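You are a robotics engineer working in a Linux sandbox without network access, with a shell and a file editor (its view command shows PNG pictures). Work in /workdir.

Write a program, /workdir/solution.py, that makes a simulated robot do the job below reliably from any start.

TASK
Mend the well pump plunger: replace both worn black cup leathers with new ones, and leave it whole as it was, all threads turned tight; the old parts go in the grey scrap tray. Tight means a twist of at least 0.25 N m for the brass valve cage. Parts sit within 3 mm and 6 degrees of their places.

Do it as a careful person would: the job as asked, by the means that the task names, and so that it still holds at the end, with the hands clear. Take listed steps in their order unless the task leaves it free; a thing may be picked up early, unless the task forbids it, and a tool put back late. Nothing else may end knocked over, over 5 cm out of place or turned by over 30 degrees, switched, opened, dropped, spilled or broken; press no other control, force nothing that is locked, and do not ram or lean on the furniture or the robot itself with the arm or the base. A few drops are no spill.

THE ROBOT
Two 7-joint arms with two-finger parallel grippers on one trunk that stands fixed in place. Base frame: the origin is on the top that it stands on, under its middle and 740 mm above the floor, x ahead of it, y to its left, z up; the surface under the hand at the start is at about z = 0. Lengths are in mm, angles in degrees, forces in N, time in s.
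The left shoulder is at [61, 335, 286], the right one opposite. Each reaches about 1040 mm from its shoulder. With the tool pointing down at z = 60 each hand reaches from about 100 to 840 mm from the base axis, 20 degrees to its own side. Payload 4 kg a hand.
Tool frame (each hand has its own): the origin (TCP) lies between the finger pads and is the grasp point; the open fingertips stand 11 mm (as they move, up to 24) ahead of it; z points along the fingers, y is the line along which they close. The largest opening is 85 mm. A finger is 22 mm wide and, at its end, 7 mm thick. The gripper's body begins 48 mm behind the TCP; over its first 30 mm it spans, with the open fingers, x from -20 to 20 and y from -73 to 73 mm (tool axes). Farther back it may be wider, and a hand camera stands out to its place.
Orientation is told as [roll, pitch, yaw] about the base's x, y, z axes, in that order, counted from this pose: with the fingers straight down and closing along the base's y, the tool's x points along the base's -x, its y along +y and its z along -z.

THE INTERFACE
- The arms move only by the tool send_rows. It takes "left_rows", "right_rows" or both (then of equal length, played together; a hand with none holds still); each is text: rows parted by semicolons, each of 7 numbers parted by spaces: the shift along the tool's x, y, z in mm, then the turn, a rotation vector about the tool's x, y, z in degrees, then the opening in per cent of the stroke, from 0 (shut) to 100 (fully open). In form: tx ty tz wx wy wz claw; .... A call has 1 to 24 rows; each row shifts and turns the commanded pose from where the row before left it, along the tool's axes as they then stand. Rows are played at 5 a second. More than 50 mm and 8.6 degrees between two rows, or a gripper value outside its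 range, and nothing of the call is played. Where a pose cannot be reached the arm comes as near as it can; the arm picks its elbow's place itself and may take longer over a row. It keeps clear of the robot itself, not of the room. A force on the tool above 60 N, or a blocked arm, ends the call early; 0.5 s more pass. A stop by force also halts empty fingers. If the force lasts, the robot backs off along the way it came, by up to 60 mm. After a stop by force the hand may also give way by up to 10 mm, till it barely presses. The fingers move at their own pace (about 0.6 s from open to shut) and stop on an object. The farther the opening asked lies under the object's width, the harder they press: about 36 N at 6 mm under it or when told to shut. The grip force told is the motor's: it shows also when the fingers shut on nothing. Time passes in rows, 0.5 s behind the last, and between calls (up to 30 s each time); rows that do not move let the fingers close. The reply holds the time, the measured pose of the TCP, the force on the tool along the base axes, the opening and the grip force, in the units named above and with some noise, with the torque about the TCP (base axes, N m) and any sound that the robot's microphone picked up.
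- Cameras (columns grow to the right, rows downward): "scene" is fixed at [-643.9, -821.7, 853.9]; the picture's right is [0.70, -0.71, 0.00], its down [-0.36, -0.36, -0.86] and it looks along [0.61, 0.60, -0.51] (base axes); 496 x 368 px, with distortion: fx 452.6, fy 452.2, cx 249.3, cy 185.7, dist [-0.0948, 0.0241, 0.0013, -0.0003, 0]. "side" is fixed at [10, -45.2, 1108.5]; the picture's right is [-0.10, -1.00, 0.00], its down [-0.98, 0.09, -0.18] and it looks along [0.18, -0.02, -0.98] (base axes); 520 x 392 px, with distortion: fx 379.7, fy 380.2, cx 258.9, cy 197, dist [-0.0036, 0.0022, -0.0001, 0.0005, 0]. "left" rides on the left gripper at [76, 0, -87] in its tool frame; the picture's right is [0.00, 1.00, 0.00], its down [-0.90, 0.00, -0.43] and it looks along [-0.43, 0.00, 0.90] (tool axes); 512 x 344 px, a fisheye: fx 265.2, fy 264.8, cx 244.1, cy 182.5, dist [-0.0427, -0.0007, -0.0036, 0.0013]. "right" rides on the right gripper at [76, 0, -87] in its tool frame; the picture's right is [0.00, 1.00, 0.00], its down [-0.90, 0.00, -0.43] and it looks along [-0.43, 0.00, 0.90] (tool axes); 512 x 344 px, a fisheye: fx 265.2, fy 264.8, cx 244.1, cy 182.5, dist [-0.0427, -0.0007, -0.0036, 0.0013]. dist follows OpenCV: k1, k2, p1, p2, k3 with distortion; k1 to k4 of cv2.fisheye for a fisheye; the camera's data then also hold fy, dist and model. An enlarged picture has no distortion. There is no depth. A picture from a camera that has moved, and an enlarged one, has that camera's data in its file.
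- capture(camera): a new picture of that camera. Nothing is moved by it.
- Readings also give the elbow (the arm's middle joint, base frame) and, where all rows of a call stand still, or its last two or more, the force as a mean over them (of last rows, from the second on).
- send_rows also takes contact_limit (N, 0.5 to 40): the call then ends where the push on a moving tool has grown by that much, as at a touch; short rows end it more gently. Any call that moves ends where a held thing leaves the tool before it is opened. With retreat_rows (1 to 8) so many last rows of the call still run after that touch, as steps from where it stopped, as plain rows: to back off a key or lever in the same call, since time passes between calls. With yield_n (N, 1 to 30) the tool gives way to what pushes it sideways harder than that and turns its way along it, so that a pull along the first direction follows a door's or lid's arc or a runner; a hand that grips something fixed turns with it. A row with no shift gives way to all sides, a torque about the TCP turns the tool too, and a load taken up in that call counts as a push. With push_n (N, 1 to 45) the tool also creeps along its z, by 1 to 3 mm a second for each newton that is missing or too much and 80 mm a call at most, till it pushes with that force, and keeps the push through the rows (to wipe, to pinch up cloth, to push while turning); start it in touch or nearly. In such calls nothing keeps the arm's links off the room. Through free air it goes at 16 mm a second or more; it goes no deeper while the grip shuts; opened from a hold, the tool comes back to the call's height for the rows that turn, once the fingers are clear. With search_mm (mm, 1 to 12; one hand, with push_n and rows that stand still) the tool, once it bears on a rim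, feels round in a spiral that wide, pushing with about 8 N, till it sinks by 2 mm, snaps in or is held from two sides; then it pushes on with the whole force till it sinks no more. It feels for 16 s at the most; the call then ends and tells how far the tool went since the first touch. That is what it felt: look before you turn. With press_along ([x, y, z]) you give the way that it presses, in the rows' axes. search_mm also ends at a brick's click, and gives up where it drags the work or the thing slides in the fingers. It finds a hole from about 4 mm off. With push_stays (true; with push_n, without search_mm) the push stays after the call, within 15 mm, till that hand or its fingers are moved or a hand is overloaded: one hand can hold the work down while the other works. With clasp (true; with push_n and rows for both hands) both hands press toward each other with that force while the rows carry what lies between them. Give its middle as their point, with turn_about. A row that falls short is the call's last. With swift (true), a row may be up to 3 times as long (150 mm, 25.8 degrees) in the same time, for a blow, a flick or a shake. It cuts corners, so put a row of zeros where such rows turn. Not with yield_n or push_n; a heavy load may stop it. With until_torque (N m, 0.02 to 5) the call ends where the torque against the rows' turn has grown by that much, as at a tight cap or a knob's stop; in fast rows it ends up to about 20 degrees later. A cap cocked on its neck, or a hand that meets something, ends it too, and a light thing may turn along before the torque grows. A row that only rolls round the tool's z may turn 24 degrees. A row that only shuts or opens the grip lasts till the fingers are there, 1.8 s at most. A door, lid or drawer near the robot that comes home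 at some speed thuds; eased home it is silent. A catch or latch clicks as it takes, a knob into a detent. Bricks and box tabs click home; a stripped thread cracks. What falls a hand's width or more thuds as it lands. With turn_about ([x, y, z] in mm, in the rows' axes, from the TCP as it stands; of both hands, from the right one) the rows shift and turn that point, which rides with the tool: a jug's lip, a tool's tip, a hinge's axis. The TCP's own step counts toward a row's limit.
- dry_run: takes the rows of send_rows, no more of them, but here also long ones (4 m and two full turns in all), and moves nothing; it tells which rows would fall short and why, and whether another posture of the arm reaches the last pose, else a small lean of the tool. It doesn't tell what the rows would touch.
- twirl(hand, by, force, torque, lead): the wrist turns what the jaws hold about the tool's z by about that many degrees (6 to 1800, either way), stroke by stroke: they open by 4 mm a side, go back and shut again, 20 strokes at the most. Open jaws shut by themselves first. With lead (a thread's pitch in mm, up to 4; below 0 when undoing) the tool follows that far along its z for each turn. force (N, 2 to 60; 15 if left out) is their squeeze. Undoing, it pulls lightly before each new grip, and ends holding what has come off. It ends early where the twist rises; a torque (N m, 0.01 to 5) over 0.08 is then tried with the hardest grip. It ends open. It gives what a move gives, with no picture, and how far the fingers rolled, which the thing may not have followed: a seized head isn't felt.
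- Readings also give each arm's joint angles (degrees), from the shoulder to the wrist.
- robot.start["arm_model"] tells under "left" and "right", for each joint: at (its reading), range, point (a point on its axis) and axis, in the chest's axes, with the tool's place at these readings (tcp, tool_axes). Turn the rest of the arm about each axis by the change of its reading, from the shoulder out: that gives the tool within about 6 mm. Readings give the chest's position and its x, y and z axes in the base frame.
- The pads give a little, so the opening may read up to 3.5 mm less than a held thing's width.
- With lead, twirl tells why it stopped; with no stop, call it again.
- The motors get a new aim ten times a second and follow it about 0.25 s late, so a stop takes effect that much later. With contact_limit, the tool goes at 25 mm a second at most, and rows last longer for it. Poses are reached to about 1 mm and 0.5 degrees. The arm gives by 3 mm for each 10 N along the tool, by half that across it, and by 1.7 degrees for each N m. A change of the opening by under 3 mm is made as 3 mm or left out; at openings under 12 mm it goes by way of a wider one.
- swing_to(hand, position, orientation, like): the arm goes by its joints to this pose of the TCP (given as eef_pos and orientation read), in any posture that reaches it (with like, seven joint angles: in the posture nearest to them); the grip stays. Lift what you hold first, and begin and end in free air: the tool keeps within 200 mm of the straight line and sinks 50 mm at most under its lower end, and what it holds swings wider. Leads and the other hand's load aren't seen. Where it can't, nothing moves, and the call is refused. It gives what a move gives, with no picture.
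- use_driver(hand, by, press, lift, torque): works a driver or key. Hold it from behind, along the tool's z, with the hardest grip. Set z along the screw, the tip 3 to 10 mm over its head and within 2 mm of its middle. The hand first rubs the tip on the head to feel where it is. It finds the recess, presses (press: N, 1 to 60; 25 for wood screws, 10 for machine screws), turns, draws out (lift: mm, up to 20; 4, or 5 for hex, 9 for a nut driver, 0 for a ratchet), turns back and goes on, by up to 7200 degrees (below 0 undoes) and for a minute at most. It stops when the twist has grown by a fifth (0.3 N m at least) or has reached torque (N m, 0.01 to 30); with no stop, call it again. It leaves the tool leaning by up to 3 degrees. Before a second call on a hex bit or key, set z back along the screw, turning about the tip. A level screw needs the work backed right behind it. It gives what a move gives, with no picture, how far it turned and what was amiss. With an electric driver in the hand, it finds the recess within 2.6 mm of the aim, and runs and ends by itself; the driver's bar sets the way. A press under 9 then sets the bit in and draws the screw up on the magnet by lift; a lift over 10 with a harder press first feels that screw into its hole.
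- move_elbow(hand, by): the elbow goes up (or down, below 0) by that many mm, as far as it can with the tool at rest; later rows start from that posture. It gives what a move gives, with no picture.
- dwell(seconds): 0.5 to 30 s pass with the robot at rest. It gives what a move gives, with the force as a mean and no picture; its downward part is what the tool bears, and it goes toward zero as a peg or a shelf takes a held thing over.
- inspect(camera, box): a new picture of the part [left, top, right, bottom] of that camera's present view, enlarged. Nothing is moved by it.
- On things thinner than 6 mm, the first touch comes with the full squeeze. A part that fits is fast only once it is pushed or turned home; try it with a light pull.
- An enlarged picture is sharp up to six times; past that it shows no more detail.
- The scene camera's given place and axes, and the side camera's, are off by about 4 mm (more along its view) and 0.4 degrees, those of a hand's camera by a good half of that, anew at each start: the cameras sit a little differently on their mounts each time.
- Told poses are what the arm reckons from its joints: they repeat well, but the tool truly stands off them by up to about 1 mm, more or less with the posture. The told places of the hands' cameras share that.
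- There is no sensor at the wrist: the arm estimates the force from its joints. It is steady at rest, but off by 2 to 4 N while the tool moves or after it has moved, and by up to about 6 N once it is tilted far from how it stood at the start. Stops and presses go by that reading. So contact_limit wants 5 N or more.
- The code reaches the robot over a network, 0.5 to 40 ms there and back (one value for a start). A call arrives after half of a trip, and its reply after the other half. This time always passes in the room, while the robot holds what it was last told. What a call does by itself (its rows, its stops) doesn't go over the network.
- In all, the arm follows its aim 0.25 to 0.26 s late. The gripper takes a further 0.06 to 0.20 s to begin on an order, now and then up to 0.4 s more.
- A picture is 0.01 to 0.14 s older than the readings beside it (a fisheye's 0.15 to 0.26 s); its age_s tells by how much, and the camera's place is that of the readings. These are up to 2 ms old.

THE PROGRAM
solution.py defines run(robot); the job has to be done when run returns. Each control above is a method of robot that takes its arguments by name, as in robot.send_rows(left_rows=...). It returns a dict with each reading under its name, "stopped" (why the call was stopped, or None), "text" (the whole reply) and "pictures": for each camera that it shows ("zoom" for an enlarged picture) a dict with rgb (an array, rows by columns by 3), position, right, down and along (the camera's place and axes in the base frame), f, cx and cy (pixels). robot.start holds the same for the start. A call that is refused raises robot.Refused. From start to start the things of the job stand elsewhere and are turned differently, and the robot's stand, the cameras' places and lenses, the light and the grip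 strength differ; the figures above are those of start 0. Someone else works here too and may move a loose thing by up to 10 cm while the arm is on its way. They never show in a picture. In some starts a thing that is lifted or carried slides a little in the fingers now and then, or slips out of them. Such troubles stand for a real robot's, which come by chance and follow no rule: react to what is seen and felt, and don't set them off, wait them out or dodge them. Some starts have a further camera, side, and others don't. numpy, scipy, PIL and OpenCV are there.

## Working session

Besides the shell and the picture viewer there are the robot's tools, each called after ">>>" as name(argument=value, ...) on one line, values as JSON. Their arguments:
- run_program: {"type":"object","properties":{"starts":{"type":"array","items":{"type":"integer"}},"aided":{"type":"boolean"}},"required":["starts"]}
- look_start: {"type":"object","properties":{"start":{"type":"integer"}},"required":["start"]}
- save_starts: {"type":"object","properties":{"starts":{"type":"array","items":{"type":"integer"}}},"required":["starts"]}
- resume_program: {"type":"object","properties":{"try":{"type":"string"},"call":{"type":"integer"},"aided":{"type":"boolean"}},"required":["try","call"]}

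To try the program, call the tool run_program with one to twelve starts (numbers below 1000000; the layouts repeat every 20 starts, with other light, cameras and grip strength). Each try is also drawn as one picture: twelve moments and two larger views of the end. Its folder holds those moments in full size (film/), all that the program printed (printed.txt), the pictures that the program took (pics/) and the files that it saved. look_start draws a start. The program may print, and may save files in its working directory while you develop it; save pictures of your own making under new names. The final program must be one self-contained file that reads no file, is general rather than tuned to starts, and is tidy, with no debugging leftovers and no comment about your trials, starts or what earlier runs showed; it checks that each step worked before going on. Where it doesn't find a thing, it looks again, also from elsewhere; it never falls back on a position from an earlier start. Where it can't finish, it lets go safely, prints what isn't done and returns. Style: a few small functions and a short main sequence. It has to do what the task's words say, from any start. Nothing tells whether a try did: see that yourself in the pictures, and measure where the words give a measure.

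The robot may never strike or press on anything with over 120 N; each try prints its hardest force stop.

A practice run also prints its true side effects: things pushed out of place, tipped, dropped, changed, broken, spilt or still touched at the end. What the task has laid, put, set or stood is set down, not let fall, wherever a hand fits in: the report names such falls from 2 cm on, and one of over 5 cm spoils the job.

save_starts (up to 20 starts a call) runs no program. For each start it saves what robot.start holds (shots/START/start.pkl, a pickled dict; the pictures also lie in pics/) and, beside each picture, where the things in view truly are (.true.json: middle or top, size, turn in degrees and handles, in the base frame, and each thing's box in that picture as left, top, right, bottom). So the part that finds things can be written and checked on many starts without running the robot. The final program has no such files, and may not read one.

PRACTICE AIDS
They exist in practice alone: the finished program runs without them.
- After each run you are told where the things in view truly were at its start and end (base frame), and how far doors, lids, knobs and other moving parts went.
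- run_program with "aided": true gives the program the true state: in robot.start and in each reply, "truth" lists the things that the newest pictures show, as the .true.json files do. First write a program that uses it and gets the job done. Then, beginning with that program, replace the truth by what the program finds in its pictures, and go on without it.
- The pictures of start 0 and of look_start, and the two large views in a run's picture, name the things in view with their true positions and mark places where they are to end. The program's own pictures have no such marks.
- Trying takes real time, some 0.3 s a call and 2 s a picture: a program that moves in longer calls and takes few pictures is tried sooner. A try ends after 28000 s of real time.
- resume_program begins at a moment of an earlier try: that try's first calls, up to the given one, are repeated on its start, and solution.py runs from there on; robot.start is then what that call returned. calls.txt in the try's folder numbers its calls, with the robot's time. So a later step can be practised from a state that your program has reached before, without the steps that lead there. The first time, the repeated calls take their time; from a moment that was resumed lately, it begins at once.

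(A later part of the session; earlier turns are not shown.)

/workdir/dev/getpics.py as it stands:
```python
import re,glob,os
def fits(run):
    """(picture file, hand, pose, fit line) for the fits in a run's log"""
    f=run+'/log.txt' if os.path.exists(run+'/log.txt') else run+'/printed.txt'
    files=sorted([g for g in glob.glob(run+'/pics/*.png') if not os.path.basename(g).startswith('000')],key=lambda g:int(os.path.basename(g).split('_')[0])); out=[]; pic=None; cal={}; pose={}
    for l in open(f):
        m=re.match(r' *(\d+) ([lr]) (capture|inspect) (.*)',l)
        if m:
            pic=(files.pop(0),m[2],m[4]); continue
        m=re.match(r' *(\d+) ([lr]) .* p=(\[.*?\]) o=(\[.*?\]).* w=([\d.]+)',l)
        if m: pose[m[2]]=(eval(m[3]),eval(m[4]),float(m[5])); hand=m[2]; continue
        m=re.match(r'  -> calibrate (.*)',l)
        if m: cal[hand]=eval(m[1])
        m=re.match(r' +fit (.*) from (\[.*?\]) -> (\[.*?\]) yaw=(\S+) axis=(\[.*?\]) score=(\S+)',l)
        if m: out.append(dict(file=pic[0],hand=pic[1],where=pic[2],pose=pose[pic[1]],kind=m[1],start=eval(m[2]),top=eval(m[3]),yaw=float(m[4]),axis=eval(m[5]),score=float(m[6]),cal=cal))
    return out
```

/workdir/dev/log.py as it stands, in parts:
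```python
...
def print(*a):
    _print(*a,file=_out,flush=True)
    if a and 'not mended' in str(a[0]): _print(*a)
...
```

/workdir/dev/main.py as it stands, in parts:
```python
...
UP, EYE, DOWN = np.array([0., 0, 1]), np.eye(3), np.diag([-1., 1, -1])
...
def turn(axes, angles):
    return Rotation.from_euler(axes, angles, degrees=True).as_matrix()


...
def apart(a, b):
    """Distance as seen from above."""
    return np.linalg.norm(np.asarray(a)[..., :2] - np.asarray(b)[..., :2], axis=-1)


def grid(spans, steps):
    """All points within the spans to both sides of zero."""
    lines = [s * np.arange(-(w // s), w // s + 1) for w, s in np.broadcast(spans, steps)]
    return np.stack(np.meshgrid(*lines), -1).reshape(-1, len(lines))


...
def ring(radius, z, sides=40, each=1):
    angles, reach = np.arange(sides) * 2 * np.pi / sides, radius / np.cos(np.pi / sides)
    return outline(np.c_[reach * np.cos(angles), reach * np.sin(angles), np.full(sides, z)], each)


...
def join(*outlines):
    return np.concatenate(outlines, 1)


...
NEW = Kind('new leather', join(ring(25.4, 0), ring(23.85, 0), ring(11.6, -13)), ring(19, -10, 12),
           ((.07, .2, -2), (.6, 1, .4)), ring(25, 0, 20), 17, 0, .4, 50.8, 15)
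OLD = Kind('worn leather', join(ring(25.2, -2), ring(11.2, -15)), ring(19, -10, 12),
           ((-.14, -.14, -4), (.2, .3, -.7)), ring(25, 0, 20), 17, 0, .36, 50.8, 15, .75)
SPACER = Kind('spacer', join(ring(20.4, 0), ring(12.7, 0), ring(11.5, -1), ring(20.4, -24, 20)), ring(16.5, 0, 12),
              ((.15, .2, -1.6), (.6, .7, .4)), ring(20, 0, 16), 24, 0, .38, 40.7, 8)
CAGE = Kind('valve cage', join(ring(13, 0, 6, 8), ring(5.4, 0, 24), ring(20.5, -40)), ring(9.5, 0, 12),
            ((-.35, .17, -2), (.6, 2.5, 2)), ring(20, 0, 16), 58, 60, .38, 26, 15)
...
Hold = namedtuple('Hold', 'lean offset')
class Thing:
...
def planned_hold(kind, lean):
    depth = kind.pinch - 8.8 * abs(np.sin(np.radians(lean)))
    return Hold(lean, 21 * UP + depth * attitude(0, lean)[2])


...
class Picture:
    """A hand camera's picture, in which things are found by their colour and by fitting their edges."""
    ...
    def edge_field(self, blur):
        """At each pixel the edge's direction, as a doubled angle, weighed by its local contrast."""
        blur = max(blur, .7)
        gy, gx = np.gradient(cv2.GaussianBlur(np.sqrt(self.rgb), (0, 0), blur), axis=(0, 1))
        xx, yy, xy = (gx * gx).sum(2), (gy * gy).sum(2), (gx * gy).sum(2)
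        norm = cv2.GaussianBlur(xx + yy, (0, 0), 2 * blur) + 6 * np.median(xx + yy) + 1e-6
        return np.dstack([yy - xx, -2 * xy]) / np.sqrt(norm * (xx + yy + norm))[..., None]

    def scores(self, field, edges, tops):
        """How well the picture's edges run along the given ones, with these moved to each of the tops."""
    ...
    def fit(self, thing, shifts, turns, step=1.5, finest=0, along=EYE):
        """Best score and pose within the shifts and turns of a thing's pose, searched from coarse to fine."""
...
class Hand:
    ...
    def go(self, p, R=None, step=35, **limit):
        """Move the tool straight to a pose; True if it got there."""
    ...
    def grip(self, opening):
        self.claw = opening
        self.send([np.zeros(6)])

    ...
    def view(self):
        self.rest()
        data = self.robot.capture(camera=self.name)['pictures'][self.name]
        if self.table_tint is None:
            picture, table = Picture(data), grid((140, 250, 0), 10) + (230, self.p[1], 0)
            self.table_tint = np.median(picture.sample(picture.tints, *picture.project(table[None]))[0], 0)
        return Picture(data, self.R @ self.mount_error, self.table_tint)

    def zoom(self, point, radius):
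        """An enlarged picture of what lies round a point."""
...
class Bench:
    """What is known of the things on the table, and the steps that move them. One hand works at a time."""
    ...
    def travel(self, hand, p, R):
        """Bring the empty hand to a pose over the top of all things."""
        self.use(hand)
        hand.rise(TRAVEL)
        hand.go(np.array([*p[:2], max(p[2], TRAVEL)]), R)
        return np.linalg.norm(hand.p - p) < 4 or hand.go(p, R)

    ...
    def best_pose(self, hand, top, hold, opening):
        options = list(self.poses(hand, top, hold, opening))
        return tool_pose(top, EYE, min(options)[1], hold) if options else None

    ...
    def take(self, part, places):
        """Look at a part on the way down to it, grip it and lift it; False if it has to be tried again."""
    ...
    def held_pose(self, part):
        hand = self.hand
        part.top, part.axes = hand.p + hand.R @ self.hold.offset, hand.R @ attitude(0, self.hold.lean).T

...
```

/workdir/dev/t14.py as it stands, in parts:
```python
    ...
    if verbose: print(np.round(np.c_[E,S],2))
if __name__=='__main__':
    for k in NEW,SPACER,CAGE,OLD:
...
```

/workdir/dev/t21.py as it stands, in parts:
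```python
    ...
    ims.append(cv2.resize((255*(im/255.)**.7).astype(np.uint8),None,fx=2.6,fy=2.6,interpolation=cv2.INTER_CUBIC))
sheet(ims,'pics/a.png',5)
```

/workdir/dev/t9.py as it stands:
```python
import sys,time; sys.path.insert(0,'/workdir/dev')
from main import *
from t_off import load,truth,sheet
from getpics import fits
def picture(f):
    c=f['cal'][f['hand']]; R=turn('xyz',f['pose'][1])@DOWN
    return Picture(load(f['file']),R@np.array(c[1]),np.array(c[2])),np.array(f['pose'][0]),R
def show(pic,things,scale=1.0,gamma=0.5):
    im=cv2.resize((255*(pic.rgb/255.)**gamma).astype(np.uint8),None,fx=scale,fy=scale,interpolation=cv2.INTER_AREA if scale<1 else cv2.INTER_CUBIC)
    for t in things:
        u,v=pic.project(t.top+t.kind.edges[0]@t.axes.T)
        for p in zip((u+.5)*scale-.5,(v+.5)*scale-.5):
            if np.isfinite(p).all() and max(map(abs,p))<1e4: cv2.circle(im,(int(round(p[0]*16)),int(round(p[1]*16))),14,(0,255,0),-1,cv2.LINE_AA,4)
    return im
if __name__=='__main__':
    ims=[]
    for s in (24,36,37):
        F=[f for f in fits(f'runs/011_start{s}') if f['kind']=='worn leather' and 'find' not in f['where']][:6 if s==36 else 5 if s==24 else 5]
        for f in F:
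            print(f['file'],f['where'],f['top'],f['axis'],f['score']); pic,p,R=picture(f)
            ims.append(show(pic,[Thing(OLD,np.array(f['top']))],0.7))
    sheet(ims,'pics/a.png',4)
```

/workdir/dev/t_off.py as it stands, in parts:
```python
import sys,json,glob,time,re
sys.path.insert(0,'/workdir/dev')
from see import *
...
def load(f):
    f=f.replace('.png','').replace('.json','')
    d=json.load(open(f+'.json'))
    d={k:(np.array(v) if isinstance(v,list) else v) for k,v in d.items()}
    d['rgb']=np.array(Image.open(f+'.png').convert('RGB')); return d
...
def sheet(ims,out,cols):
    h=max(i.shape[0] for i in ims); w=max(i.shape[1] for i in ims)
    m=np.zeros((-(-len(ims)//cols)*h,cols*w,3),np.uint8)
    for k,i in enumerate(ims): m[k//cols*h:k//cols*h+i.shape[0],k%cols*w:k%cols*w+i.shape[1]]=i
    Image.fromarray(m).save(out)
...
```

```bash
cd /workdir && python - <<'E'
import json,pickle
S=json.load(open('dev/states.json')); S={k:v for k,v in S.items() if k.startswith('013')}
am=pickle.load(open('shots/0/start.pkl','rb'))['arm_model']
open('dev/resumed.py','w').write('''

# ================= development: set the bench up at a resumed moment
import os,pickle
STATES=%r
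ARM=%r
NAMES={'valve cage':'brass valve cage','spacer':'bronze spacer','worn leather':'worn black cup leather','new leather':'new tan cup leather'}
rng=np.random.default_rng(int.from_bytes(os.urandom(4),'little'))
def resumed(robot):
    st=robot.start; p=np.array(st['left_eef_pos'])
    s=min(STATES.values(),key=lambda s:abs(s['t']-st['t'])+apart(s['vise'][0],p))
    st.setdefault('arm_model',ARM)
    b=Bench(robot)
    for h,c in zip(b.hands,s['cal']): h.stem,h.mount_error,h.table_tint=map(np.array,c)
    b.hand=h=b.hands[1]; h.claw=17
    for t,(top,yaw) in zip([b.vise,b.tray,*b.new],[s['vise'],s['tray'],*s['new']]): t.top,t.axes,t.lost=np.array(top,float),turn('z',yaw),False
    b.vise.top[:2]=h.stem
    for part in b.cage,b.spacer,*b.old: part.top,part.lost=np.array([*h.stem,part.seat]),False
    b.hold=planned_hold(CAGE,0); b.held=b.cage; b.cage.lost=True; b.held_pose(b.cage)
    return b
def drop(b,part,far=60):
    h=b.hand; d=rng.uniform(3,far); a=rng.uniform(0,360)
    pose=b.best_pose(h,np.array([*h.stem,part.seat]),b.hold,part.kind.width+8) if apart(h.p,h.stem)>20 else (h.p,h.aimed)
    h.go(np.array([*pose[0][:2],h.p[2]])+d*turn('z',a)[:,0],pose[1],step=25)
    claw=h.claw; h.grip(part.kind.width+6); h.grip(claw); b.held_pose(part)
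    return d,a
'''%(S,{k:{'point':[list(map(float,x)) for x in v['point']]} for k,v in am.items() if k in('left','right')}))
open('dev/collect.py','w').write('''
def run(robot):
    b=resumed(robot); out=[]; known=[]
    def truth(): return robot.dwell(seconds=.5)['truth']
    for part in b.cage,b.old[0],b.spacer,b.old[1],b.new[0],b.new[1]:
        if part is not b.cage:
            if not (b.take(part,b.stem_places if part.kind is NEW else b.table_places)): break
        d,a=drop(b,part); h=b.hand; h.claw=85; last=part.top.copy()
        b.travel(h,*b.best_pose(h,np.array([*part.top[:2],300]),Hold(0,np.zeros(3)),85))
        first=h.view()
        others=[t.top for t in b.things if t is not part and not t.lost and t.kind is part.kind]
        T=[t for t in truth() if t['name']==NAMES[part.kind.name] and all(np.linalg.norm(np.array(t['centre'])+8*UP-o)>14 for o in others)]
        if not T: print('unseen',part.kind.name); continue
        t=T[0]; c=np.array(t['centre']); print(part.kind.name,round(d),round(a),t['centre'],t['tilt'])
        pics=[first,h.zoom(c,50)]
        pose=b.best_pose(h,c+130*UP,Hold(0,np.zeros(3)),part.kind.width+14)
        if pose: h.claw=part.kind.width+14; b.travel(h,*pose); pics.append(h.zoom(c,50))
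        out.append(dict(kind=part.kind.name,truth=t,last=last,stem=h.stem,tint=h.table_tint,taken=[x.top for x in b.things if x is not part and not x.lost and x.kind.width],pics=[(p.data,p.position-p.data['position']) for p in pics]))
        part.top,part.axes,part.lost=c+part.kind.tall/2*UP,EYE,False
        pickle.dump(out,open('samples.pkl','wb'))
        if apart(c,h.stem)<30 and c[2]>50: break
''')
E
cat dev/main.py dev/resumed.py dev/collect.py > solution.py
```

```text
(no output)
```

>>> resume_program(try="013_start52", call=133, aided=true)

```text
start 52: the program ran to its end; ended at 246 s after 63 calls; force stops 0; side effects: none; picture: runs/025_start52/film.png
truly, at the start (base frame, mm): new tan cup leather middle [371.0, 379.0, 9.0], turned 48.0 degrees; bronze spacer middle [310.0, 0.0, 64.0], turned -90.0 degrees; new tan cup leather middle [213.0, -25.0, 9.0], turned 31.0 degrees; brass valve cage middle [310.0, 0.0, 109.0], turned -90.0 degrees; worn black cup leather middle [310.0, 0.0, 57.0], turned -90.0 degrees; worn black cup leather middle [310.0, 0.0, 84.0], turned -90.0 degrees; well scrap top [320.0, -250.0, 4.0], turned -90.0 degrees; pump plunger leaflet middle [666.0, -93.0, 133.0], turned -98.0 degrees; grey scrap tray middle [320.0, -250.0, 17.0], turned -90.0 degrees
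truly, at the end (base frame, mm): new tan cup leather middle [371.0, 379.0, 9.0], turned 48.0 degrees; bronze spacer middle [304.0, 2.0, 99.0], turned -82.0 degrees; new tan cup leather middle [213.0, -25.0, 9.0], turned 31.0 degrees; brass valve cage middle [291.0, 103.0, 18.0], turned 57.0 degrees; worn black cup leather middle [311.0, 0.0, 57.0], turned -90.0 degrees; worn black cup leather middle [311.0, 50.0, 38.0], turned -53.0 degrees; well scrap top [320.0, -250.0, 4.0], turned -90.0 degrees; grey scrap tray middle [320.0, -250.0, 17.0], turned -90.0 degrees; pump plunger leaflet middle [666.0, -93.0, 133.0], turned -98.0 degrees
valve cage 49 116 [288.0, 100.0, 19.0] 98
worn leather 37 95 [311.0, 50.0, 38.0] 35
spacer 6 143 [304.0, 2.0, 99.0] 29
```

>>> resume_program(try="013_start44", call=133, aided=true)

```text
start 44: the program ran to its end; ended at 308 s after 114 calls; force stops 0; side effects: well worn was dropped, not set down; well worn was dropped, not set down; picture: runs/026_start44/film.png
truly, at the start (base frame, mm): new tan cup leather middle [284.0, 335.0, 9.0], turned 140.0 degrees; bronze spacer middle [210.0, 0.0, 64.0], turned -90.0 degrees; new tan cup leather middle [162.0, 219.0, 9.0], turned 127.0 degrees; brass valve cage middle [210.0, 0.0, 109.0], turned -90.0 degrees; worn black cup leather middle [210.0, 0.0, 57.0], turned -90.0 degrees; worn black cup leather middle [210.0, 0.0, 84.0], turned -90.0 degrees; well scrap top [220.0, -250.0, 4.0], turned -90.0 degrees; pump plunger leaflet middle [472.0, -95.0, 133.0], turned -91.0 degrees; pump cylinder middle [610.0, 450.0, 135.0], turned -90.0 degrees
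truly, at the end (base frame, mm): new tan cup leather middle [210.0, 0.0, 57.0], turned -173.0 degrees; bronze spacer middle [82.0, -127.0, 20.0], turned 40.0 degrees; new tan cup leather middle [162.0, 219.0, 9.0], turned 127.0 degrees; brass valve cage middle [180.0, -138.0, 18.0], turned 138.0 degrees; worn black cup leather middle [219.0, -137.0, 20.0], turned -171.0 degrees; worn black cup leather middle [42.0, -157.0, 9.0], turned 175.0 degrees; well scrap top [219.0, -270.0, 4.0], turned -86.0 degrees; pump plunger leaflet middle [472.0, -95.0, 133.0], turned -91.0 degrees; grey scrap tray middle [219.0, -270.0, 17.0], turned -86.0 degrees
valve cage 39 271 [180.0, -138.0, 18.0] 98
worn leather 40 168 [63.0, -138.0, 9.0] 0
spacer 30 232 [82.0, -127.0, 20.0] 90
worn leather 11 295 [219.0, -137.0, 20.0] 37
new leather 7 104 [210.0, 0.0, 57.0] 0
```

>>> resume_program(try="013_start51", call=135, aided=true)

```text
start 51: the program ran to its end; ended at 345 s after 143 calls; force stops 0; side effects: well worn was dropped, not set down; well worn was dropped, not set down; picture: runs/027_start51/film.png
truly, at the start (base frame, mm): new tan cup leather middle [282.0, 240.0, 9.0], turned 104.0 degrees; bronze spacer middle [310.0, 100.0, 64.0], turned -90.0 degrees; new tan cup leather middle [391.0, 365.0, 9.0], turned -123.0 degrees; brass valve cage middle [310.0, 100.0, 109.0], turned -90.0 degrees; worn black cup leather middle [310.0, 100.0, 57.0], turned -90.0 degrees; worn black cup leather middle [310.0, 100.0, 84.0], turned -90.0 degrees; well scrap top [320.0, -150.0, 4.0], turned -90.0 degrees; grey scrap tray middle [320.0, -150.0, 17.0], turned -90.0 degrees; pump cylinder middle [710.0, 550.0, 135.0], turned -90.0 degrees; pump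 plunger leaflet middle [624.0, 183.0, 133.0], turned -77.0 degrees
truly, at the end (base frame, mm): new tan cup leather middle [213.0, -6.0, 9.0], turned -175.0 degrees; bronze spacer middle [433.0, 149.0, 20.0], turned -71.0 degrees; new tan cup leather middle [170.0, -34.0, 9.0], turned -43.0 degrees; brass valve cage middle [424.0, 76.0, 18.0], turned 17.0 degrees; worn black cup leather middle [297.0, -36.0, 9.0], turned -38.0 degrees; worn black cup leather middle [469.0, 109.0, 9.0], turned 55.0 degrees; well scrap top [320.0, -150.0, 4.0], turned -90.0 degrees; grey scrap tray middle [320.0, -150.0, 17.0], turned -90.0 degrees; pump plunger leaflet middle [624.0, 183.0, 133.0], turned -77.0 degrees
valve cage 49 307 [419.0, 80.0, 18.0] 98
worn leather 31 85 [447.0, 118.0, 9.0] 0
spacer 49 33 [433.0, 149.0, 20.0] 90
worn leather 30 247 [297.0, -36.0, 9.0] 0
new leather 34 206 [171.0, -33.0, 9.0] 0
new leather 13 235 [213.0, -6.0, 9.0] 0
```

>>> resume_program(try="013_start53", call=135, aided=true)

```text
start 53: the program ran to its end; ended at 321 s after 135 calls; force stops 0; side effects: well worn was dropped, not set down; picture: runs/028_start53/film.png
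truly, at the start (base frame, mm): new tan cup leather middle [310.0, 138.0, 9.0], turned -146.0 degrees; bronze spacer middle [260.0, 0.0, 64.0], turned -90.0 degrees; new tan cup leather middle [169.0, 246.0, 9.0], turned 72.0 degrees; brass valve cage middle [260.0, 0.0, 109.0], turned -90.0 degrees; worn black cup leather middle [260.0, 0.0, 57.0], turned -90.0 degrees; worn black cup leather middle [260.0, 0.0, 84.0], turned -90.0 degrees; well scrap top [270.0, -250.0, 4.0], turned -90.0 degrees; pump plunger leaflet middle [515.0, -117.0, 133.0], turned -85.0 degrees; pump cylinder middle [660.0, 450.0, 135.0], turned -90.0 degrees; grey scrap tray middle [270.0, -250.0, 17.0], turned -90.0 degrees
truly, at the end (base frame, mm): new tan cup leather middle [222.0, -133.0, 9.0], turned -173.0 degrees; bronze spacer middle [390.0, 114.0, 12.0], turned -64.0 degrees; new tan cup leather middle [387.0, -22.0, 9.0], turned -6.0 degrees; brass valve cage middle [164.0, -19.0, 20.0], turned -89.0 degrees; worn black cup leather middle [70.0, 73.0, 9.0], turned 52.0 degrees; worn black cup leather middle [144.0, 185.0, 9.0], turned -67.0 degrees; well scrap top [270.0, -250.0, 4.0], turned -90.0 degrees; pump plunger leaflet middle [521.0, -119.0, 133.0], turned -86.0 degrees; grey scrap tray middle [270.0, -250.0, 17.0], turned -90.0 degrees
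valve cage 25 183 [164.0, -19.0, 20.0] 90
worn leather 29 102 [144.0, 185.0, 9.0] 0
spacer 12 50 [390.0, 114.0, 12.0] 180
worn leather 16 166 [70.0, 73.0, 9.0] 180
new leather 32 281 [222.0, -133.0, 9.0] 0
new leather 36 329 [387.0, -22.0, 9.0] 180
```

>>> resume_program(try="013_start55", call=134, aided=true)

```text
start 55: the program ran to its end; ended at 230 s after 39 calls; force stops 0; side effects: none; picture: runs/029_start55/film.png
truly, at the start (base frame, mm): new tan cup leather middle [183.0, 257.0, 9.0], turned -108.0 degrees; bronze spacer middle [160.0, 50.0, 64.0], turned -90.0 degrees; new tan cup leather middle [8.0, 109.0, 9.0], turned 62.0 degrees; brass valve cage middle [160.0, 50.0, 109.0], turned -90.0 degrees; worn black cup leather middle [160.0, 50.0, 57.0], turned -90.0 degrees; worn black cup leather middle [160.0, 50.0, 84.0], turned -90.0 degrees; well scrap top [170.0, -200.0, 4.0], turned -90.0 degrees; pump cylinder middle [560.0, 500.0, 135.0], turned -90.0 degrees; pump plunger leaflet middle [480.0, 82.0, 133.0], turned -75.0 degrees; grey scrap tray middle [170.0, -200.0, 17.0], turned -90.0 degrees
truly, at the end (base frame, mm): new tan cup leather middle [183.0, 257.0, 9.0], turned -108.0 degrees; bronze spacer middle [160.0, 50.0, 64.0], turned -90.0 degrees; new tan cup leather middle [8.0, 109.0, 9.0], turned 62.0 degrees; brass valve cage middle [77.0, 123.0, 18.0], turned 103.0 degrees; worn black cup leather middle [160.0, 50.0, 57.0], turned -90.0 degrees; worn black cup leather middle [163.0, 54.0, 96.0], turned -84.0 degrees; well scrap top [170.0, -200.0, 4.0], turned -90.0 degrees; grey scrap tray middle [170.0, -200.0, 17.0], turned -90.0 degrees; pump plunger leaflet middle [480.0, 82.0, 133.0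], turned -75.0 degrees
valve cage 31 161 [77.0, 123.0, 18.0] 96
worn leather 5 47 [163.0, 54.0, 96.0] 34
```

>>> resume_program(try="013_start56", call=135, aided=true)

```text
start 56: the program ran to its end; ended at 241 s after 51 calls; force stops 0; side effects: well worn was dropped, not set down; picture: runs/030_start56/film.png
truly, at the start (base frame, mm): new tan cup leather middle [276.0, 34.0, 9.0], turned -126.0 degrees; bronze spacer middle [310.0, -100.0, 64.0], turned -90.0 degrees; new tan cup leather middle [312.0, 127.0, 9.0], turned -40.0 degrees; brass valve cage middle [310.0, -100.0, 109.0], turned -90.0 degrees; worn black cup leather middle [310.0, -100.0, 57.0], turned -90.0 degrees; worn black cup leather middle [310.0, -100.0, 84.0], turned -90.0 degrees; well scrap top [320.0, -350.0, 4.0], turned -90.0 degrees; pump plunger leaflet middle [571.0, -14.0, 133.0], turned -86.0 degrees; grey scrap tray middle [320.0, -350.0, 17.0], turned -90.0 degrees; pump cylinder middle [710.0, 350.0, 135.0], turned -90.0 degrees; tallow crock middle [700.0, -560.0, 36.0], turned -90.0 degrees
truly, at the end (base frame, mm): new tan cup leather middle [276.0, 34.0, 9.0], turned -126.0 degrees; bronze spacer middle [311.0, -100.0, 64.0], turned -91.0 degrees; new tan cup leather middle [312.0, 127.0, 9.0], turned -40.0 degrees; brass valve cage middle [217.0, -93.0, 18.0], turned -78.0 degrees; worn black cup leather middle [311.0, -100.0, 57.0], turned -90.0 degrees; worn black cup leather middle [434.0, -63.0, 9.0], turned -139.0 degrees; well scrap top [320.0, -350.0, 4.0], turned -90.0 degrees; pump plunger leaflet middle [571.0, -14.0, 133.0], turned -86.0 degrees; grey scrap tray middle [320.0, -350.0, 17.0], turned -90.0 degrees
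valve cage 18 177 [217.0, -93.0, 18.0] 98
worn leather 16 99 [434.0, -63.0, 9.0] 0
```

>>> resume_program(try="013_start50", call=135, aided=true)

```text
start 50: the program ran to its end; ended at 282 s after 88 calls; force stops 0; side effects: well worn was dropped, not set down; well worn was dropped, not set down; picture: runs/031_start50/film.png
truly, at the start (base frame, mm): new tan cup leather middle [122.0, -14.0, 9.0], turned -125.0 degrees; bronze spacer middle [210.0, -50.0, 64.0], turned -90.0 degrees; new tan cup leather middle [174.0, 129.0, 9.0], turned 166.0 degrees; brass valve cage middle [210.0, -50.0, 109.0], turned -90.0 degrees; worn black cup leather middle [210.0, -50.0, 57.0], turned -90.0 degrees; worn black cup leather middle [210.0, -50.0, 84.0], turned -90.0 degrees; well scrap top [220.0, -300.0, 4.0], turned -90.0 degrees; pump plunger leaflet middle [540.0, 54.0, 133.0], turned -70.0 degrees; grey scrap tray middle [220.0, -300.0, 17.0], turned -90.0 degrees; pump cylinder middle [610.0, 400.0, 135.0], turned -90.0 degrees
truly, at the end (base frame, mm): new tan cup leather middle [92.0, 1.0, 9.0], turned -122.0 degrees; bronze spacer middle [87.0, -74.0, 12.0], turned -43.0 degrees; new tan cup leather middle [174.0, 129.0, 9.0], turned 166.0 degrees; brass valve cage middle [47.0, 234.0, 18.0], turned -161.0 degrees; worn black cup leather middle [93.0, 3.0, 24.0], turned -97.0 degrees; worn black cup leather middle [102.0, -210.0, 9.0], turned -45.0 degrees; well scrap top [220.0, -300.0, 4.0], turned -90.0 degrees; grey scrap tray middle [220.0, -300.0, 17.0], turned -90.0 degrees; pump plunger leaflet middle [540.0, 54.0, 133.0], turned -70.0 degrees
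valve cage 35 120 [47.0, 234.0, 18.0] 97
worn leather 47 163 [152.0, -55.0, 15.0] 18
spacer 56 150 [87.0, -74.0, 12.0] 180
worn leather 20 149 [93.0, 3.0, 24.0] 13
```

```bash
cd /workdir && cat > dev/t22.py <<'E'
import sys,glob,pickle,time; sys.path.insert(0,'/workdir/dev')
from main import *
from t_off import sheet
KINDS={k.name:k for k in (NEW,OLD,SPACER,CAGE)}
def samples():
    for f in sorted(glob.glob('runs/*/samples.pkl')):
        for s in pickle.load(open(f,'rb')):
            s['run']=f[5:8]; s['P']=[Picture(d,sh,s['tint']) for d,sh in s['pics']]; s['K']=KINDS[s['kind']]; s['c']=np.array(s['truth']['centre']); yield s
if __name__=='__main__':
    ims=[]
    for s in samples():
        if s['truth']['tilt']>5:
            im=s['P'][-1].data['rgb']; im=cv2.resize((255*(im/255.)**.7).astype(np.uint8),(260,260),interpolation=cv2.INTER_AREA)
            cv2.putText(im,f"{s['run']} {s['truth']['tilt']}",(4,16),0,.5,(255,255,0),1); ims.append(im)
    sheet(ims,'pics/a.png',6); print(len(ims), s['P'][-1].rgb.shape)
E
python dev/t22.py
```

```text
19 (512, 512, 3)
```

View /workdir/pics/a.png

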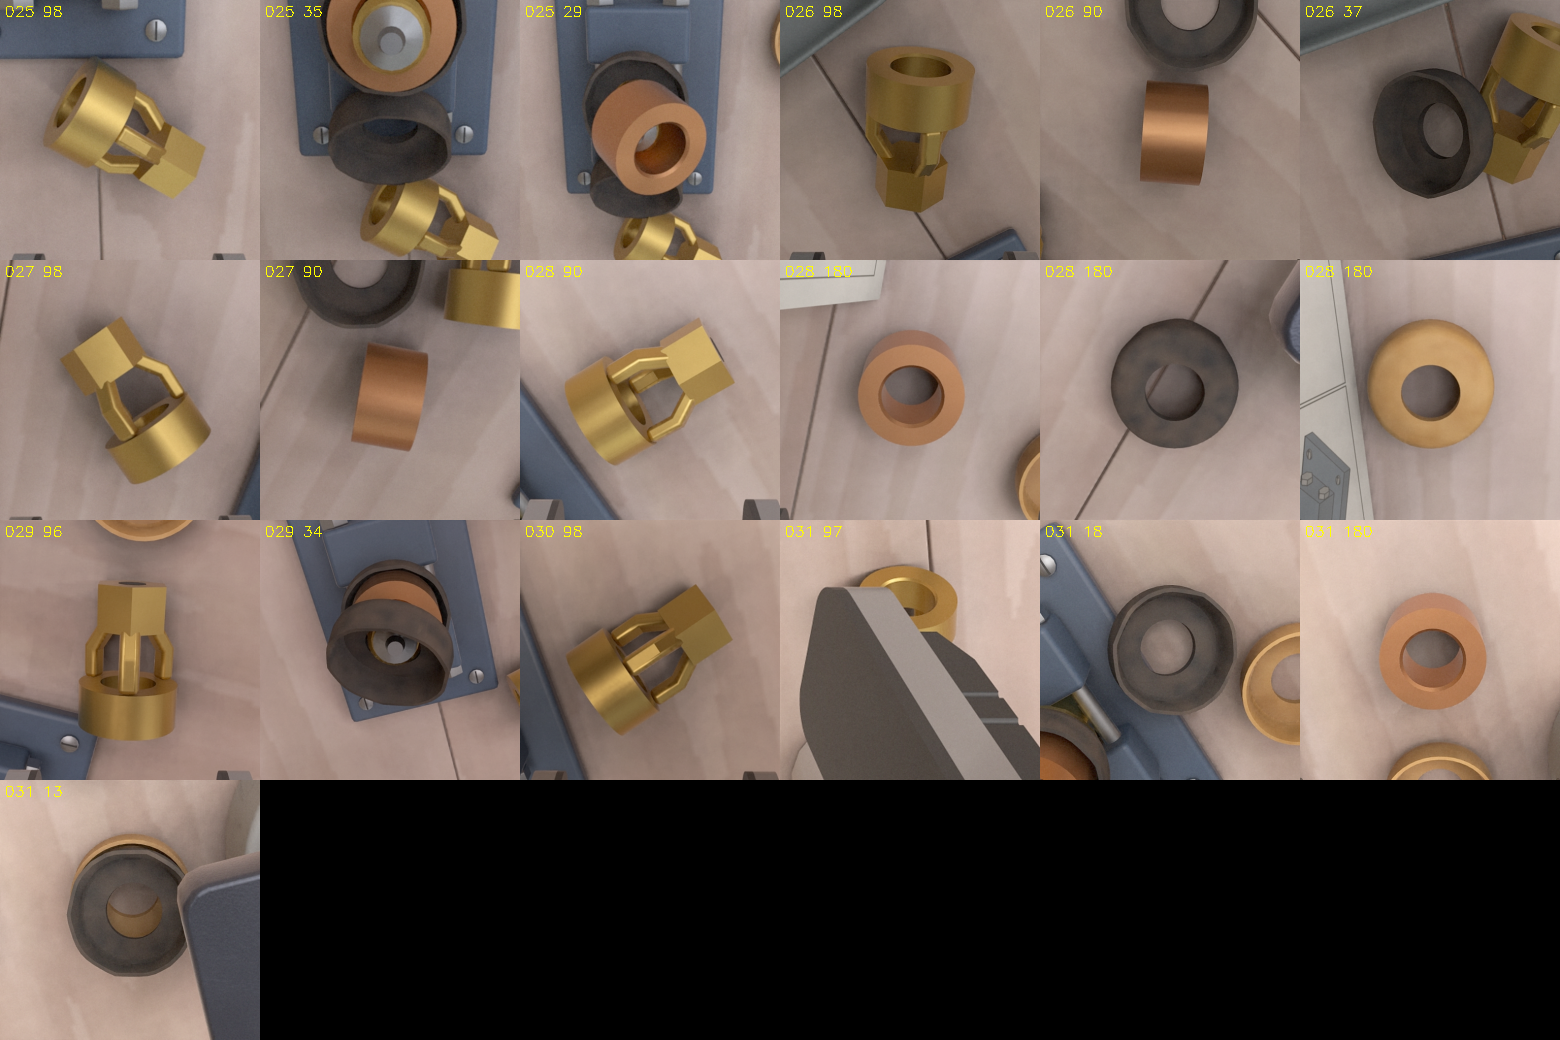

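```bash
cd /workdir && cat > dev/t23.py <<'E'
import sys,time; sys.path.insert(0,'/workdir/dev')
from t22 import *
from t9 import show
DRUMS={'new leather':[(25.2,0,-13),(11.6,-13,-17)],'worn leather':[(25,-2,-13),(11.2,-13,-17)],'spacer':[(20.4,0,-24),(12,0,-24)],'valve cage':[(20.5,-40,-58),(14,0,-18),(11.5,-40,-58)]}
def drums(kind,slant):
    *outer,hole=DRUMS[kind.name]; k=1 if slant<90 else -1; sine=np.sin(np.radians(slant)); edges=[]
    for radius,*ends in outer:
        near,far=ends[::k]
        sides=np.array([(0,s*radius,z) for s in (1,-1) for z in np.linspace(near,far,int(abs(near-far)*sine/2))]).reshape(-1,3)
        back=ring(radius,far,24)
        edges+=[ring(radius,near,24),back[:,back[0,:,0]>0],np.stack([sides,sides+UP])]
    if sine<.9: edges.append(ring(hole[0],hole[1:][::k][0],16))
    return join(*edges)
def fit_fallen(self,thing,reach,depth,lateral=3,turnstep=15):
    kind=thing.kind; middle=thing.top-kind.tall/2*thing.axes[:,2]
    along=Rotation.align_vectors(self.position-middle,UP)[0].as_matrix()
    middles=middle+grid((reach,reach,depth),(lateral,lateral,15))@along.T
    field=self.edge_field(lateral/2*self.data['f']/np.linalg.norm(middle-self.position)); found=[]
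    for slant in range(0,181,turnstep):
        edges=drums(kind,slant); best=[]
        for spin in np.arange(0,360,turnstep/max(np.sin(np.radians(slant)),.01)):
            axes=along@turn('yz',(-slant,spin)); tops=middles+kind.tall/2*axes[:,2]
            sc=self.scores(field,edges@axes.T,tops); best.append((sc.max(),Thing(kind._replace(edges=edges,rough=.75),tops[sc.argmax()],axes)))
        found.append(max(best,key=lambda f:f[0]))
    found.sort(key=lambda f:-f[0])
    fits=[self.fit(g,(3,3,12),(8,8,8),1.5,along=along) for _,g in found[:4]]
    return max(fits,key=lambda f:f[0])
if __name__=='__main__':
    rng=np.random.default_rng(0); ims=[]; idx=int(sys.argv[1])
    for s in samples():
        if len(s['P'])<=idx: continue
        P=s['P'][idx]; K=s['K']; ray=(s['c']-P.position)/np.linalg.norm(s['c']-P.position)
        g=Thing(K,s['c']+K.tall/2*UP+rng.uniform(-7,7,3)*(1,1,0)+ray*rng.uniform(-10,10))
        t=time.process_time(); sc,seen=fit_fallen(P,g,12,15); t=time.process_time()-t
        mid=seen.top-K.tall/2*seen.axes[:,2]; tilt=np.degrees(np.arccos(seen.axes[2,2]))
        up=P.fit(Thing(K,np.array([*s['c'][:2],K.tall])),(12,12,0),(0,0,30 if K.period else 0))[0]
        print(s['run'],f"{K.name:12s} tilt {s['truth']['tilt']:3d} -> {tilt:3.0f} err {np.round(mid-s['c'],1)} score {sc:.2f} upright {up:.2f} cpu {t:.1f}")
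        if s['truth']['tilt']>5: ims.append(show(P,[seen],.5,.7))
    sheet(ims,'pics/a.png',6)
E
python dev/t23.py 1
```

```text
025 valve cage   tilt  98 ->  97 err [-0.1  3.  -7.3] score 0.58 upright 0.17 cpu 6.5
025 worn leather tilt  35 ->  35 err [ 1.1  2.3 -2. ] score 0.46 upright 0.19 cpu 3.1
025 spacer       tilt  29 ->  29 err [1.  0.1 1.7] score 0.97 upright 0.11 cpu 3.1
026 valve cage   tilt  98 ->  90 err [ 0.4  0.9 -0.2] score 0.38 upright 0.19 cpu 7.3
026 worn leather tilt   0 ->   4 err [1.6 0.1 2.7] score 0.82 upright 0.63 cpu 3.4
026 spacer       tilt  90 ->  89 err [ 0.5 -0.6  1.1] score 0.77 upright 0.19 cpu 2.5
026 worn leather tilt  37 -> 120 err [ 2.3 -0.9 -0.5] score 0.56 upright 0.32 cpu 3.4
026 new leather  tilt   0 ->   7 err [-0.7 -0.8  1.6] score 0.84 upright 0.24 cpu 3.8
027 valve cage   tilt  98 ->  98 err [ 0.9 -0.1  0.7] score 0.56 upright 0.14 cpu 6.7
027 worn leather tilt   0 ->   2 err [-0.7 -1.2  7.5] score 0.83 upright 0.84 cpu 3.5
027 spacer       tilt  90 ->  89 err [ 1.7  1.  -1.5] score 0.89 upright 0.11 cpu 2.9
027 worn leather tilt   0 ->   1 err [1.5 0.7 6.9] score 0.92 upright 0.75 cpu 3.3
027 new leather  tilt   0 ->   8 err [ 1.4 -0.7 -3.9] score 0.78 upright 0.94 cpu 3.4
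027 new leather  tilt   0 ->   3 err [ 0.4 -0.3 -2.1] score 0.81 upright 0.98 cpu 3.4
028 valve cage   tilt  90 ->  89 err [-0.4  0.2 -1.5] score 0.68 upright 0.18 cpu 6.0
028 worn leather tilt   0 -> 139 err [ 0.6 -2.3  3. ] score 0.78 upright 0.75 cpu 3.1
028 spacer       tilt 180 ->   1 err [0.  0.2 0. ] score 0.88 upright 0.82 cpu 3.0
028 worn leather tilt 180 -> 146 err [ 2.8 -3.9  5.9] score 0.76 upright 0.49 cpu 3.3
028 new leather  tilt   0 -> 171 err [ -1.6  -2.  -16.8] score 0.90 upright 0.93 cpu 3.2
028 new leather  tilt 180 -> 179 err [-0.2 -0.1  1.1] score 0.99 upright 0.32 cpu 3.3
029 valve cage   tilt  96 ->  97 err [-0.4 -3.  -0.4] score 0.61 upright 0.13 cpu 6.8
029 worn leather tilt  34 ->  29 err [-0.4 -2.2  1.2] score 0.65 upright 0.22 cpu 3.3
030 valve cage   tilt  98 ->  99 err [ 0.8  0.5 -0.3] score 0.65 upright 0.13 cpu 6.1
030 worn leather tilt   0 ->   6 err [-1.1 -2.1  4.1] score 0.97 upright 0.81 cpu 3.2
031 valve cage   tilt  97 ->  90 err [ -4.    6.  -20.2] score 0.31 upright 0.12 cpu 6.4
031 worn leather tilt  18 ->  20 err [ 0.1 -1.4 -2.2] score 0.90 upright 0.54 cpu 2.8
031 spacer       tilt 180 -> 169 err [-2.1 -0.9  1.7] score 0.77 upright 0.87 cpu 2.2
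031 worn leather tilt  13 -> 155 err [ 0.3 -0.7  0.8] score 0.94 upright 0.59 cpu 2.9
```

```bash
cd /workdir && cat > dev/t24.py <<'E'
import re,glob,numpy as np,collections
D=collections.defaultdict(list)
for f in sorted(glob.glob('runs/01[23]_*/log.txt')):
    where='';last=None;survey=0
    for l in open(f):
        m=re.match(r' *\d+ [lr] (capture|inspect) (.*)',l)
        if m: where=m[2]
        if l.startswith('== move'): survey=1
        m=re.match(r' +fit (.*) from .* -> \[.*, (\S+)\] yaw.*score=(\S+)',l)
        if m:
            last=(m[1],float(m[3]))
            if 'find' not in where and float(m[3])>.3: D[(m[1],where.split('<')[-1],'stem' if float(m[2])>60 else 'table')].append(float(m[3]))
        if l.startswith('  -> find found'): D[(last[0],'find',survey)].append(last[1])
for k,v in sorted(D.items(),key=str): print(k,len(v),np.round(np.percentile(v,[0,10,50,100]),2))
E
python dev/t24.py; python - <<'E'
import pickle
s=pickle.load(open('/workdir/shots/0/start.pkl','rb')); print(s['arm_model']['left']['range'])
E
python dev/t23.py 2 | awk '$0!~/tilt   0/'
```

```text
('new leather', 'find', 0) 40 [0.67 0.74 0.9  0.98]
('new leather', 'find', 1) 4 [0.83 0.85 0.92 0.92]
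('new leather', 'put', 'stem') 38 [0.64 0.69 0.79 0.91]
('new leather', 'set_down', 'stem') 44 [0.41 0.55 0.7  0.95]
('new leather', 'still_there', 'table') 51 [0.74 0.82 0.93 1.05]
('new leather', 'take', 'table') 16 [0.51 0.57 0.74 0.98]
('scrap tray', 'find', 0) 20 [0.61 0.65 0.73 0.86]
('scrap tray', 'find', 1) 21 [0.36 0.42 0.63 0.72]
('scrap tray', 'look', 'table') 39 [0.33 0.44 0.52 0.67]
('spacer', 'find', 1) 3 [0.65 0.68 0.81 0.89]
('spacer', 'put', 'stem') 19 [0.45 0.5  0.57 0.75]
('spacer', 'put', 'table') 19 [0.6  0.69 0.79 0.89]
('spacer', 'set_down', 'stem') 46 [0.47 0.61 0.75 0.93]
('spacer', 'still_there', 'stem') 13 [0.5  0.52 0.56 0.62]
('spacer', 'still_there', 'table') 26 [0.64 0.72 0.82 0.91]
('spacer', 'take', 'stem') 7 [0.54 0.56 0.61 0.71]
('spacer', 'take', 'table') 8 [0.58 0.61 0.76 0.97]
('valve cage', 'find', 0) 20 [0.53 0.58 0.76 0.99]
('valve cage', 'put', 'stem') 19 [0.6  0.67 0.79 0.92]
('valve cage', 'put', 'table') 19 [0.59 0.63 0.74 0.87]
('valve cage', 'release_cage', 'stem') 428 [0.53 0.62 0.75 0.95]
('valve cage', 'set_down', 'stem') 38 [0.58 0.59 0.68 0.82]
('valve cage', 'still_there', 'stem') 12 [0.71 0.74 0.83 0.86]
('valve cage', 'still_there', 'table') 24 [0.69 0.74 0.86 0.93]
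('valve cage', 'survey', 'stem') 120 [0.46 0.52 0.78 0.93]
('valve cage', 'take', 'stem') 8 [0.58 0.58 0.62 0.64]
('valve cage', 'take', 'table') 7 [0.65 0.66 0.73 0.77]
('worn leather', 'check_scrap', 'table') 36 [0.64 0.68 0.75 0.96]
('worn leather', 'find', 1) 2 [0.64 0.66 0.72 0.79]
('worn leather', 'put', 'table') 40 [0.57 0.61 0.68 0.85]
('worn leather', 'set_down', 'stem') 45 [0.5  0.58 0.66 0.8 ]
('worn leather', 'still_there', 'stem') 24 [0.42 0.44 0.55 0.63]
('worn leather', 'still_there', 'table') 4 [0.6  0.61 0.68 0.76]
('worn leather', 'take', 'stem') 14 [0.5  0.51 0.59 0.66]
[[-175.0, 175.0], [-126.0, 126.0], [-175.0, 175.0], [2.0, 145.0], [-175.0, 175.0], [-117.0, 117.0], [-175.0, 175.0]]
025 valve cage   tilt  98 ->  99 err [ 0.7  1.8 -4.5] score 0.59 upright 0.18 cpu 5.1
025 worn leather tilt  35 ->  34 err [ 1.6  3.  -2.7] score 0.46 upright 0.14 cpu 2.7
025 spacer       tilt  29 -> 151 err [ 1.  -0.4  1.7] score 0.92 upright 0.12 cpu 2.6
026 valve cage   tilt  98 ->  98 err [-0.4 -0.2 -0.2] score 0.65 upright 0.10 cpu 5.8
026 spacer       tilt  90 ->  91 err [-0.6 -0.5 -1. ] score 0.99 upright 0.09 cpu 2.5
026 worn leather tilt  37 ->  46 err [-0.8 -1.5  4.3] score 0.74 upright 0.32 cpu 3.1
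027 valve cage   tilt  98 ->  98 err [ 0.4 -0.5 -0. ] score 0.76 upright 0.13 cpu 7.1
027 spacer       tilt  90 ->  90 err [ 0.2  0.6 -1.6] score 0.93 upright 0.08 cpu 2.5
028 valve cage   tilt  90 ->  90 err [-0.1  0.6 -0.3] score 0.66 upright 0.15 cpu 5.0
028 spacer       tilt 180 ->  19 err [0.6 4.1 1.1] score 0.73 upright 0.87 cpu 2.3
028 worn leather tilt 180 ->  22 err [ 0.5 -0.2  0.5] score 0.87 upright 0.53 cpu 3.1
028 new leather  tilt 180 -> 179 err [ 0.8 -0.2  0.7] score 0.94 upright 0.30 cpu 3.7
029 valve cage   tilt  96 -> 100 err [ 1.2 -1.7 -2.9] score 0.58 upright 0.14 cpu 6.0
029 worn leather tilt  34 -> 115 err [-8.2 -6.2  8. ] score 0.48 upright 0.21 cpu 2.5
030 valve cage   tilt  98 ->  47 err [ -3.5   1.7 -11.7] score 0.31 upright 0.17 cpu 5.6
031 worn leather tilt  18 ->  21 err [-0.2 -1.5  0.7] score 0.90 upright 0.53 cpu 3.2
031 spacer       tilt 180 -> 179 err [-0.5 -0.9  0.7] score 0.77 upright 0.84 cpu 2.4
031 worn leather tilt  13 ->  16 err [-1.2 -3.   7.1] score 0.70 upright 0.46 cpu 3.1
```

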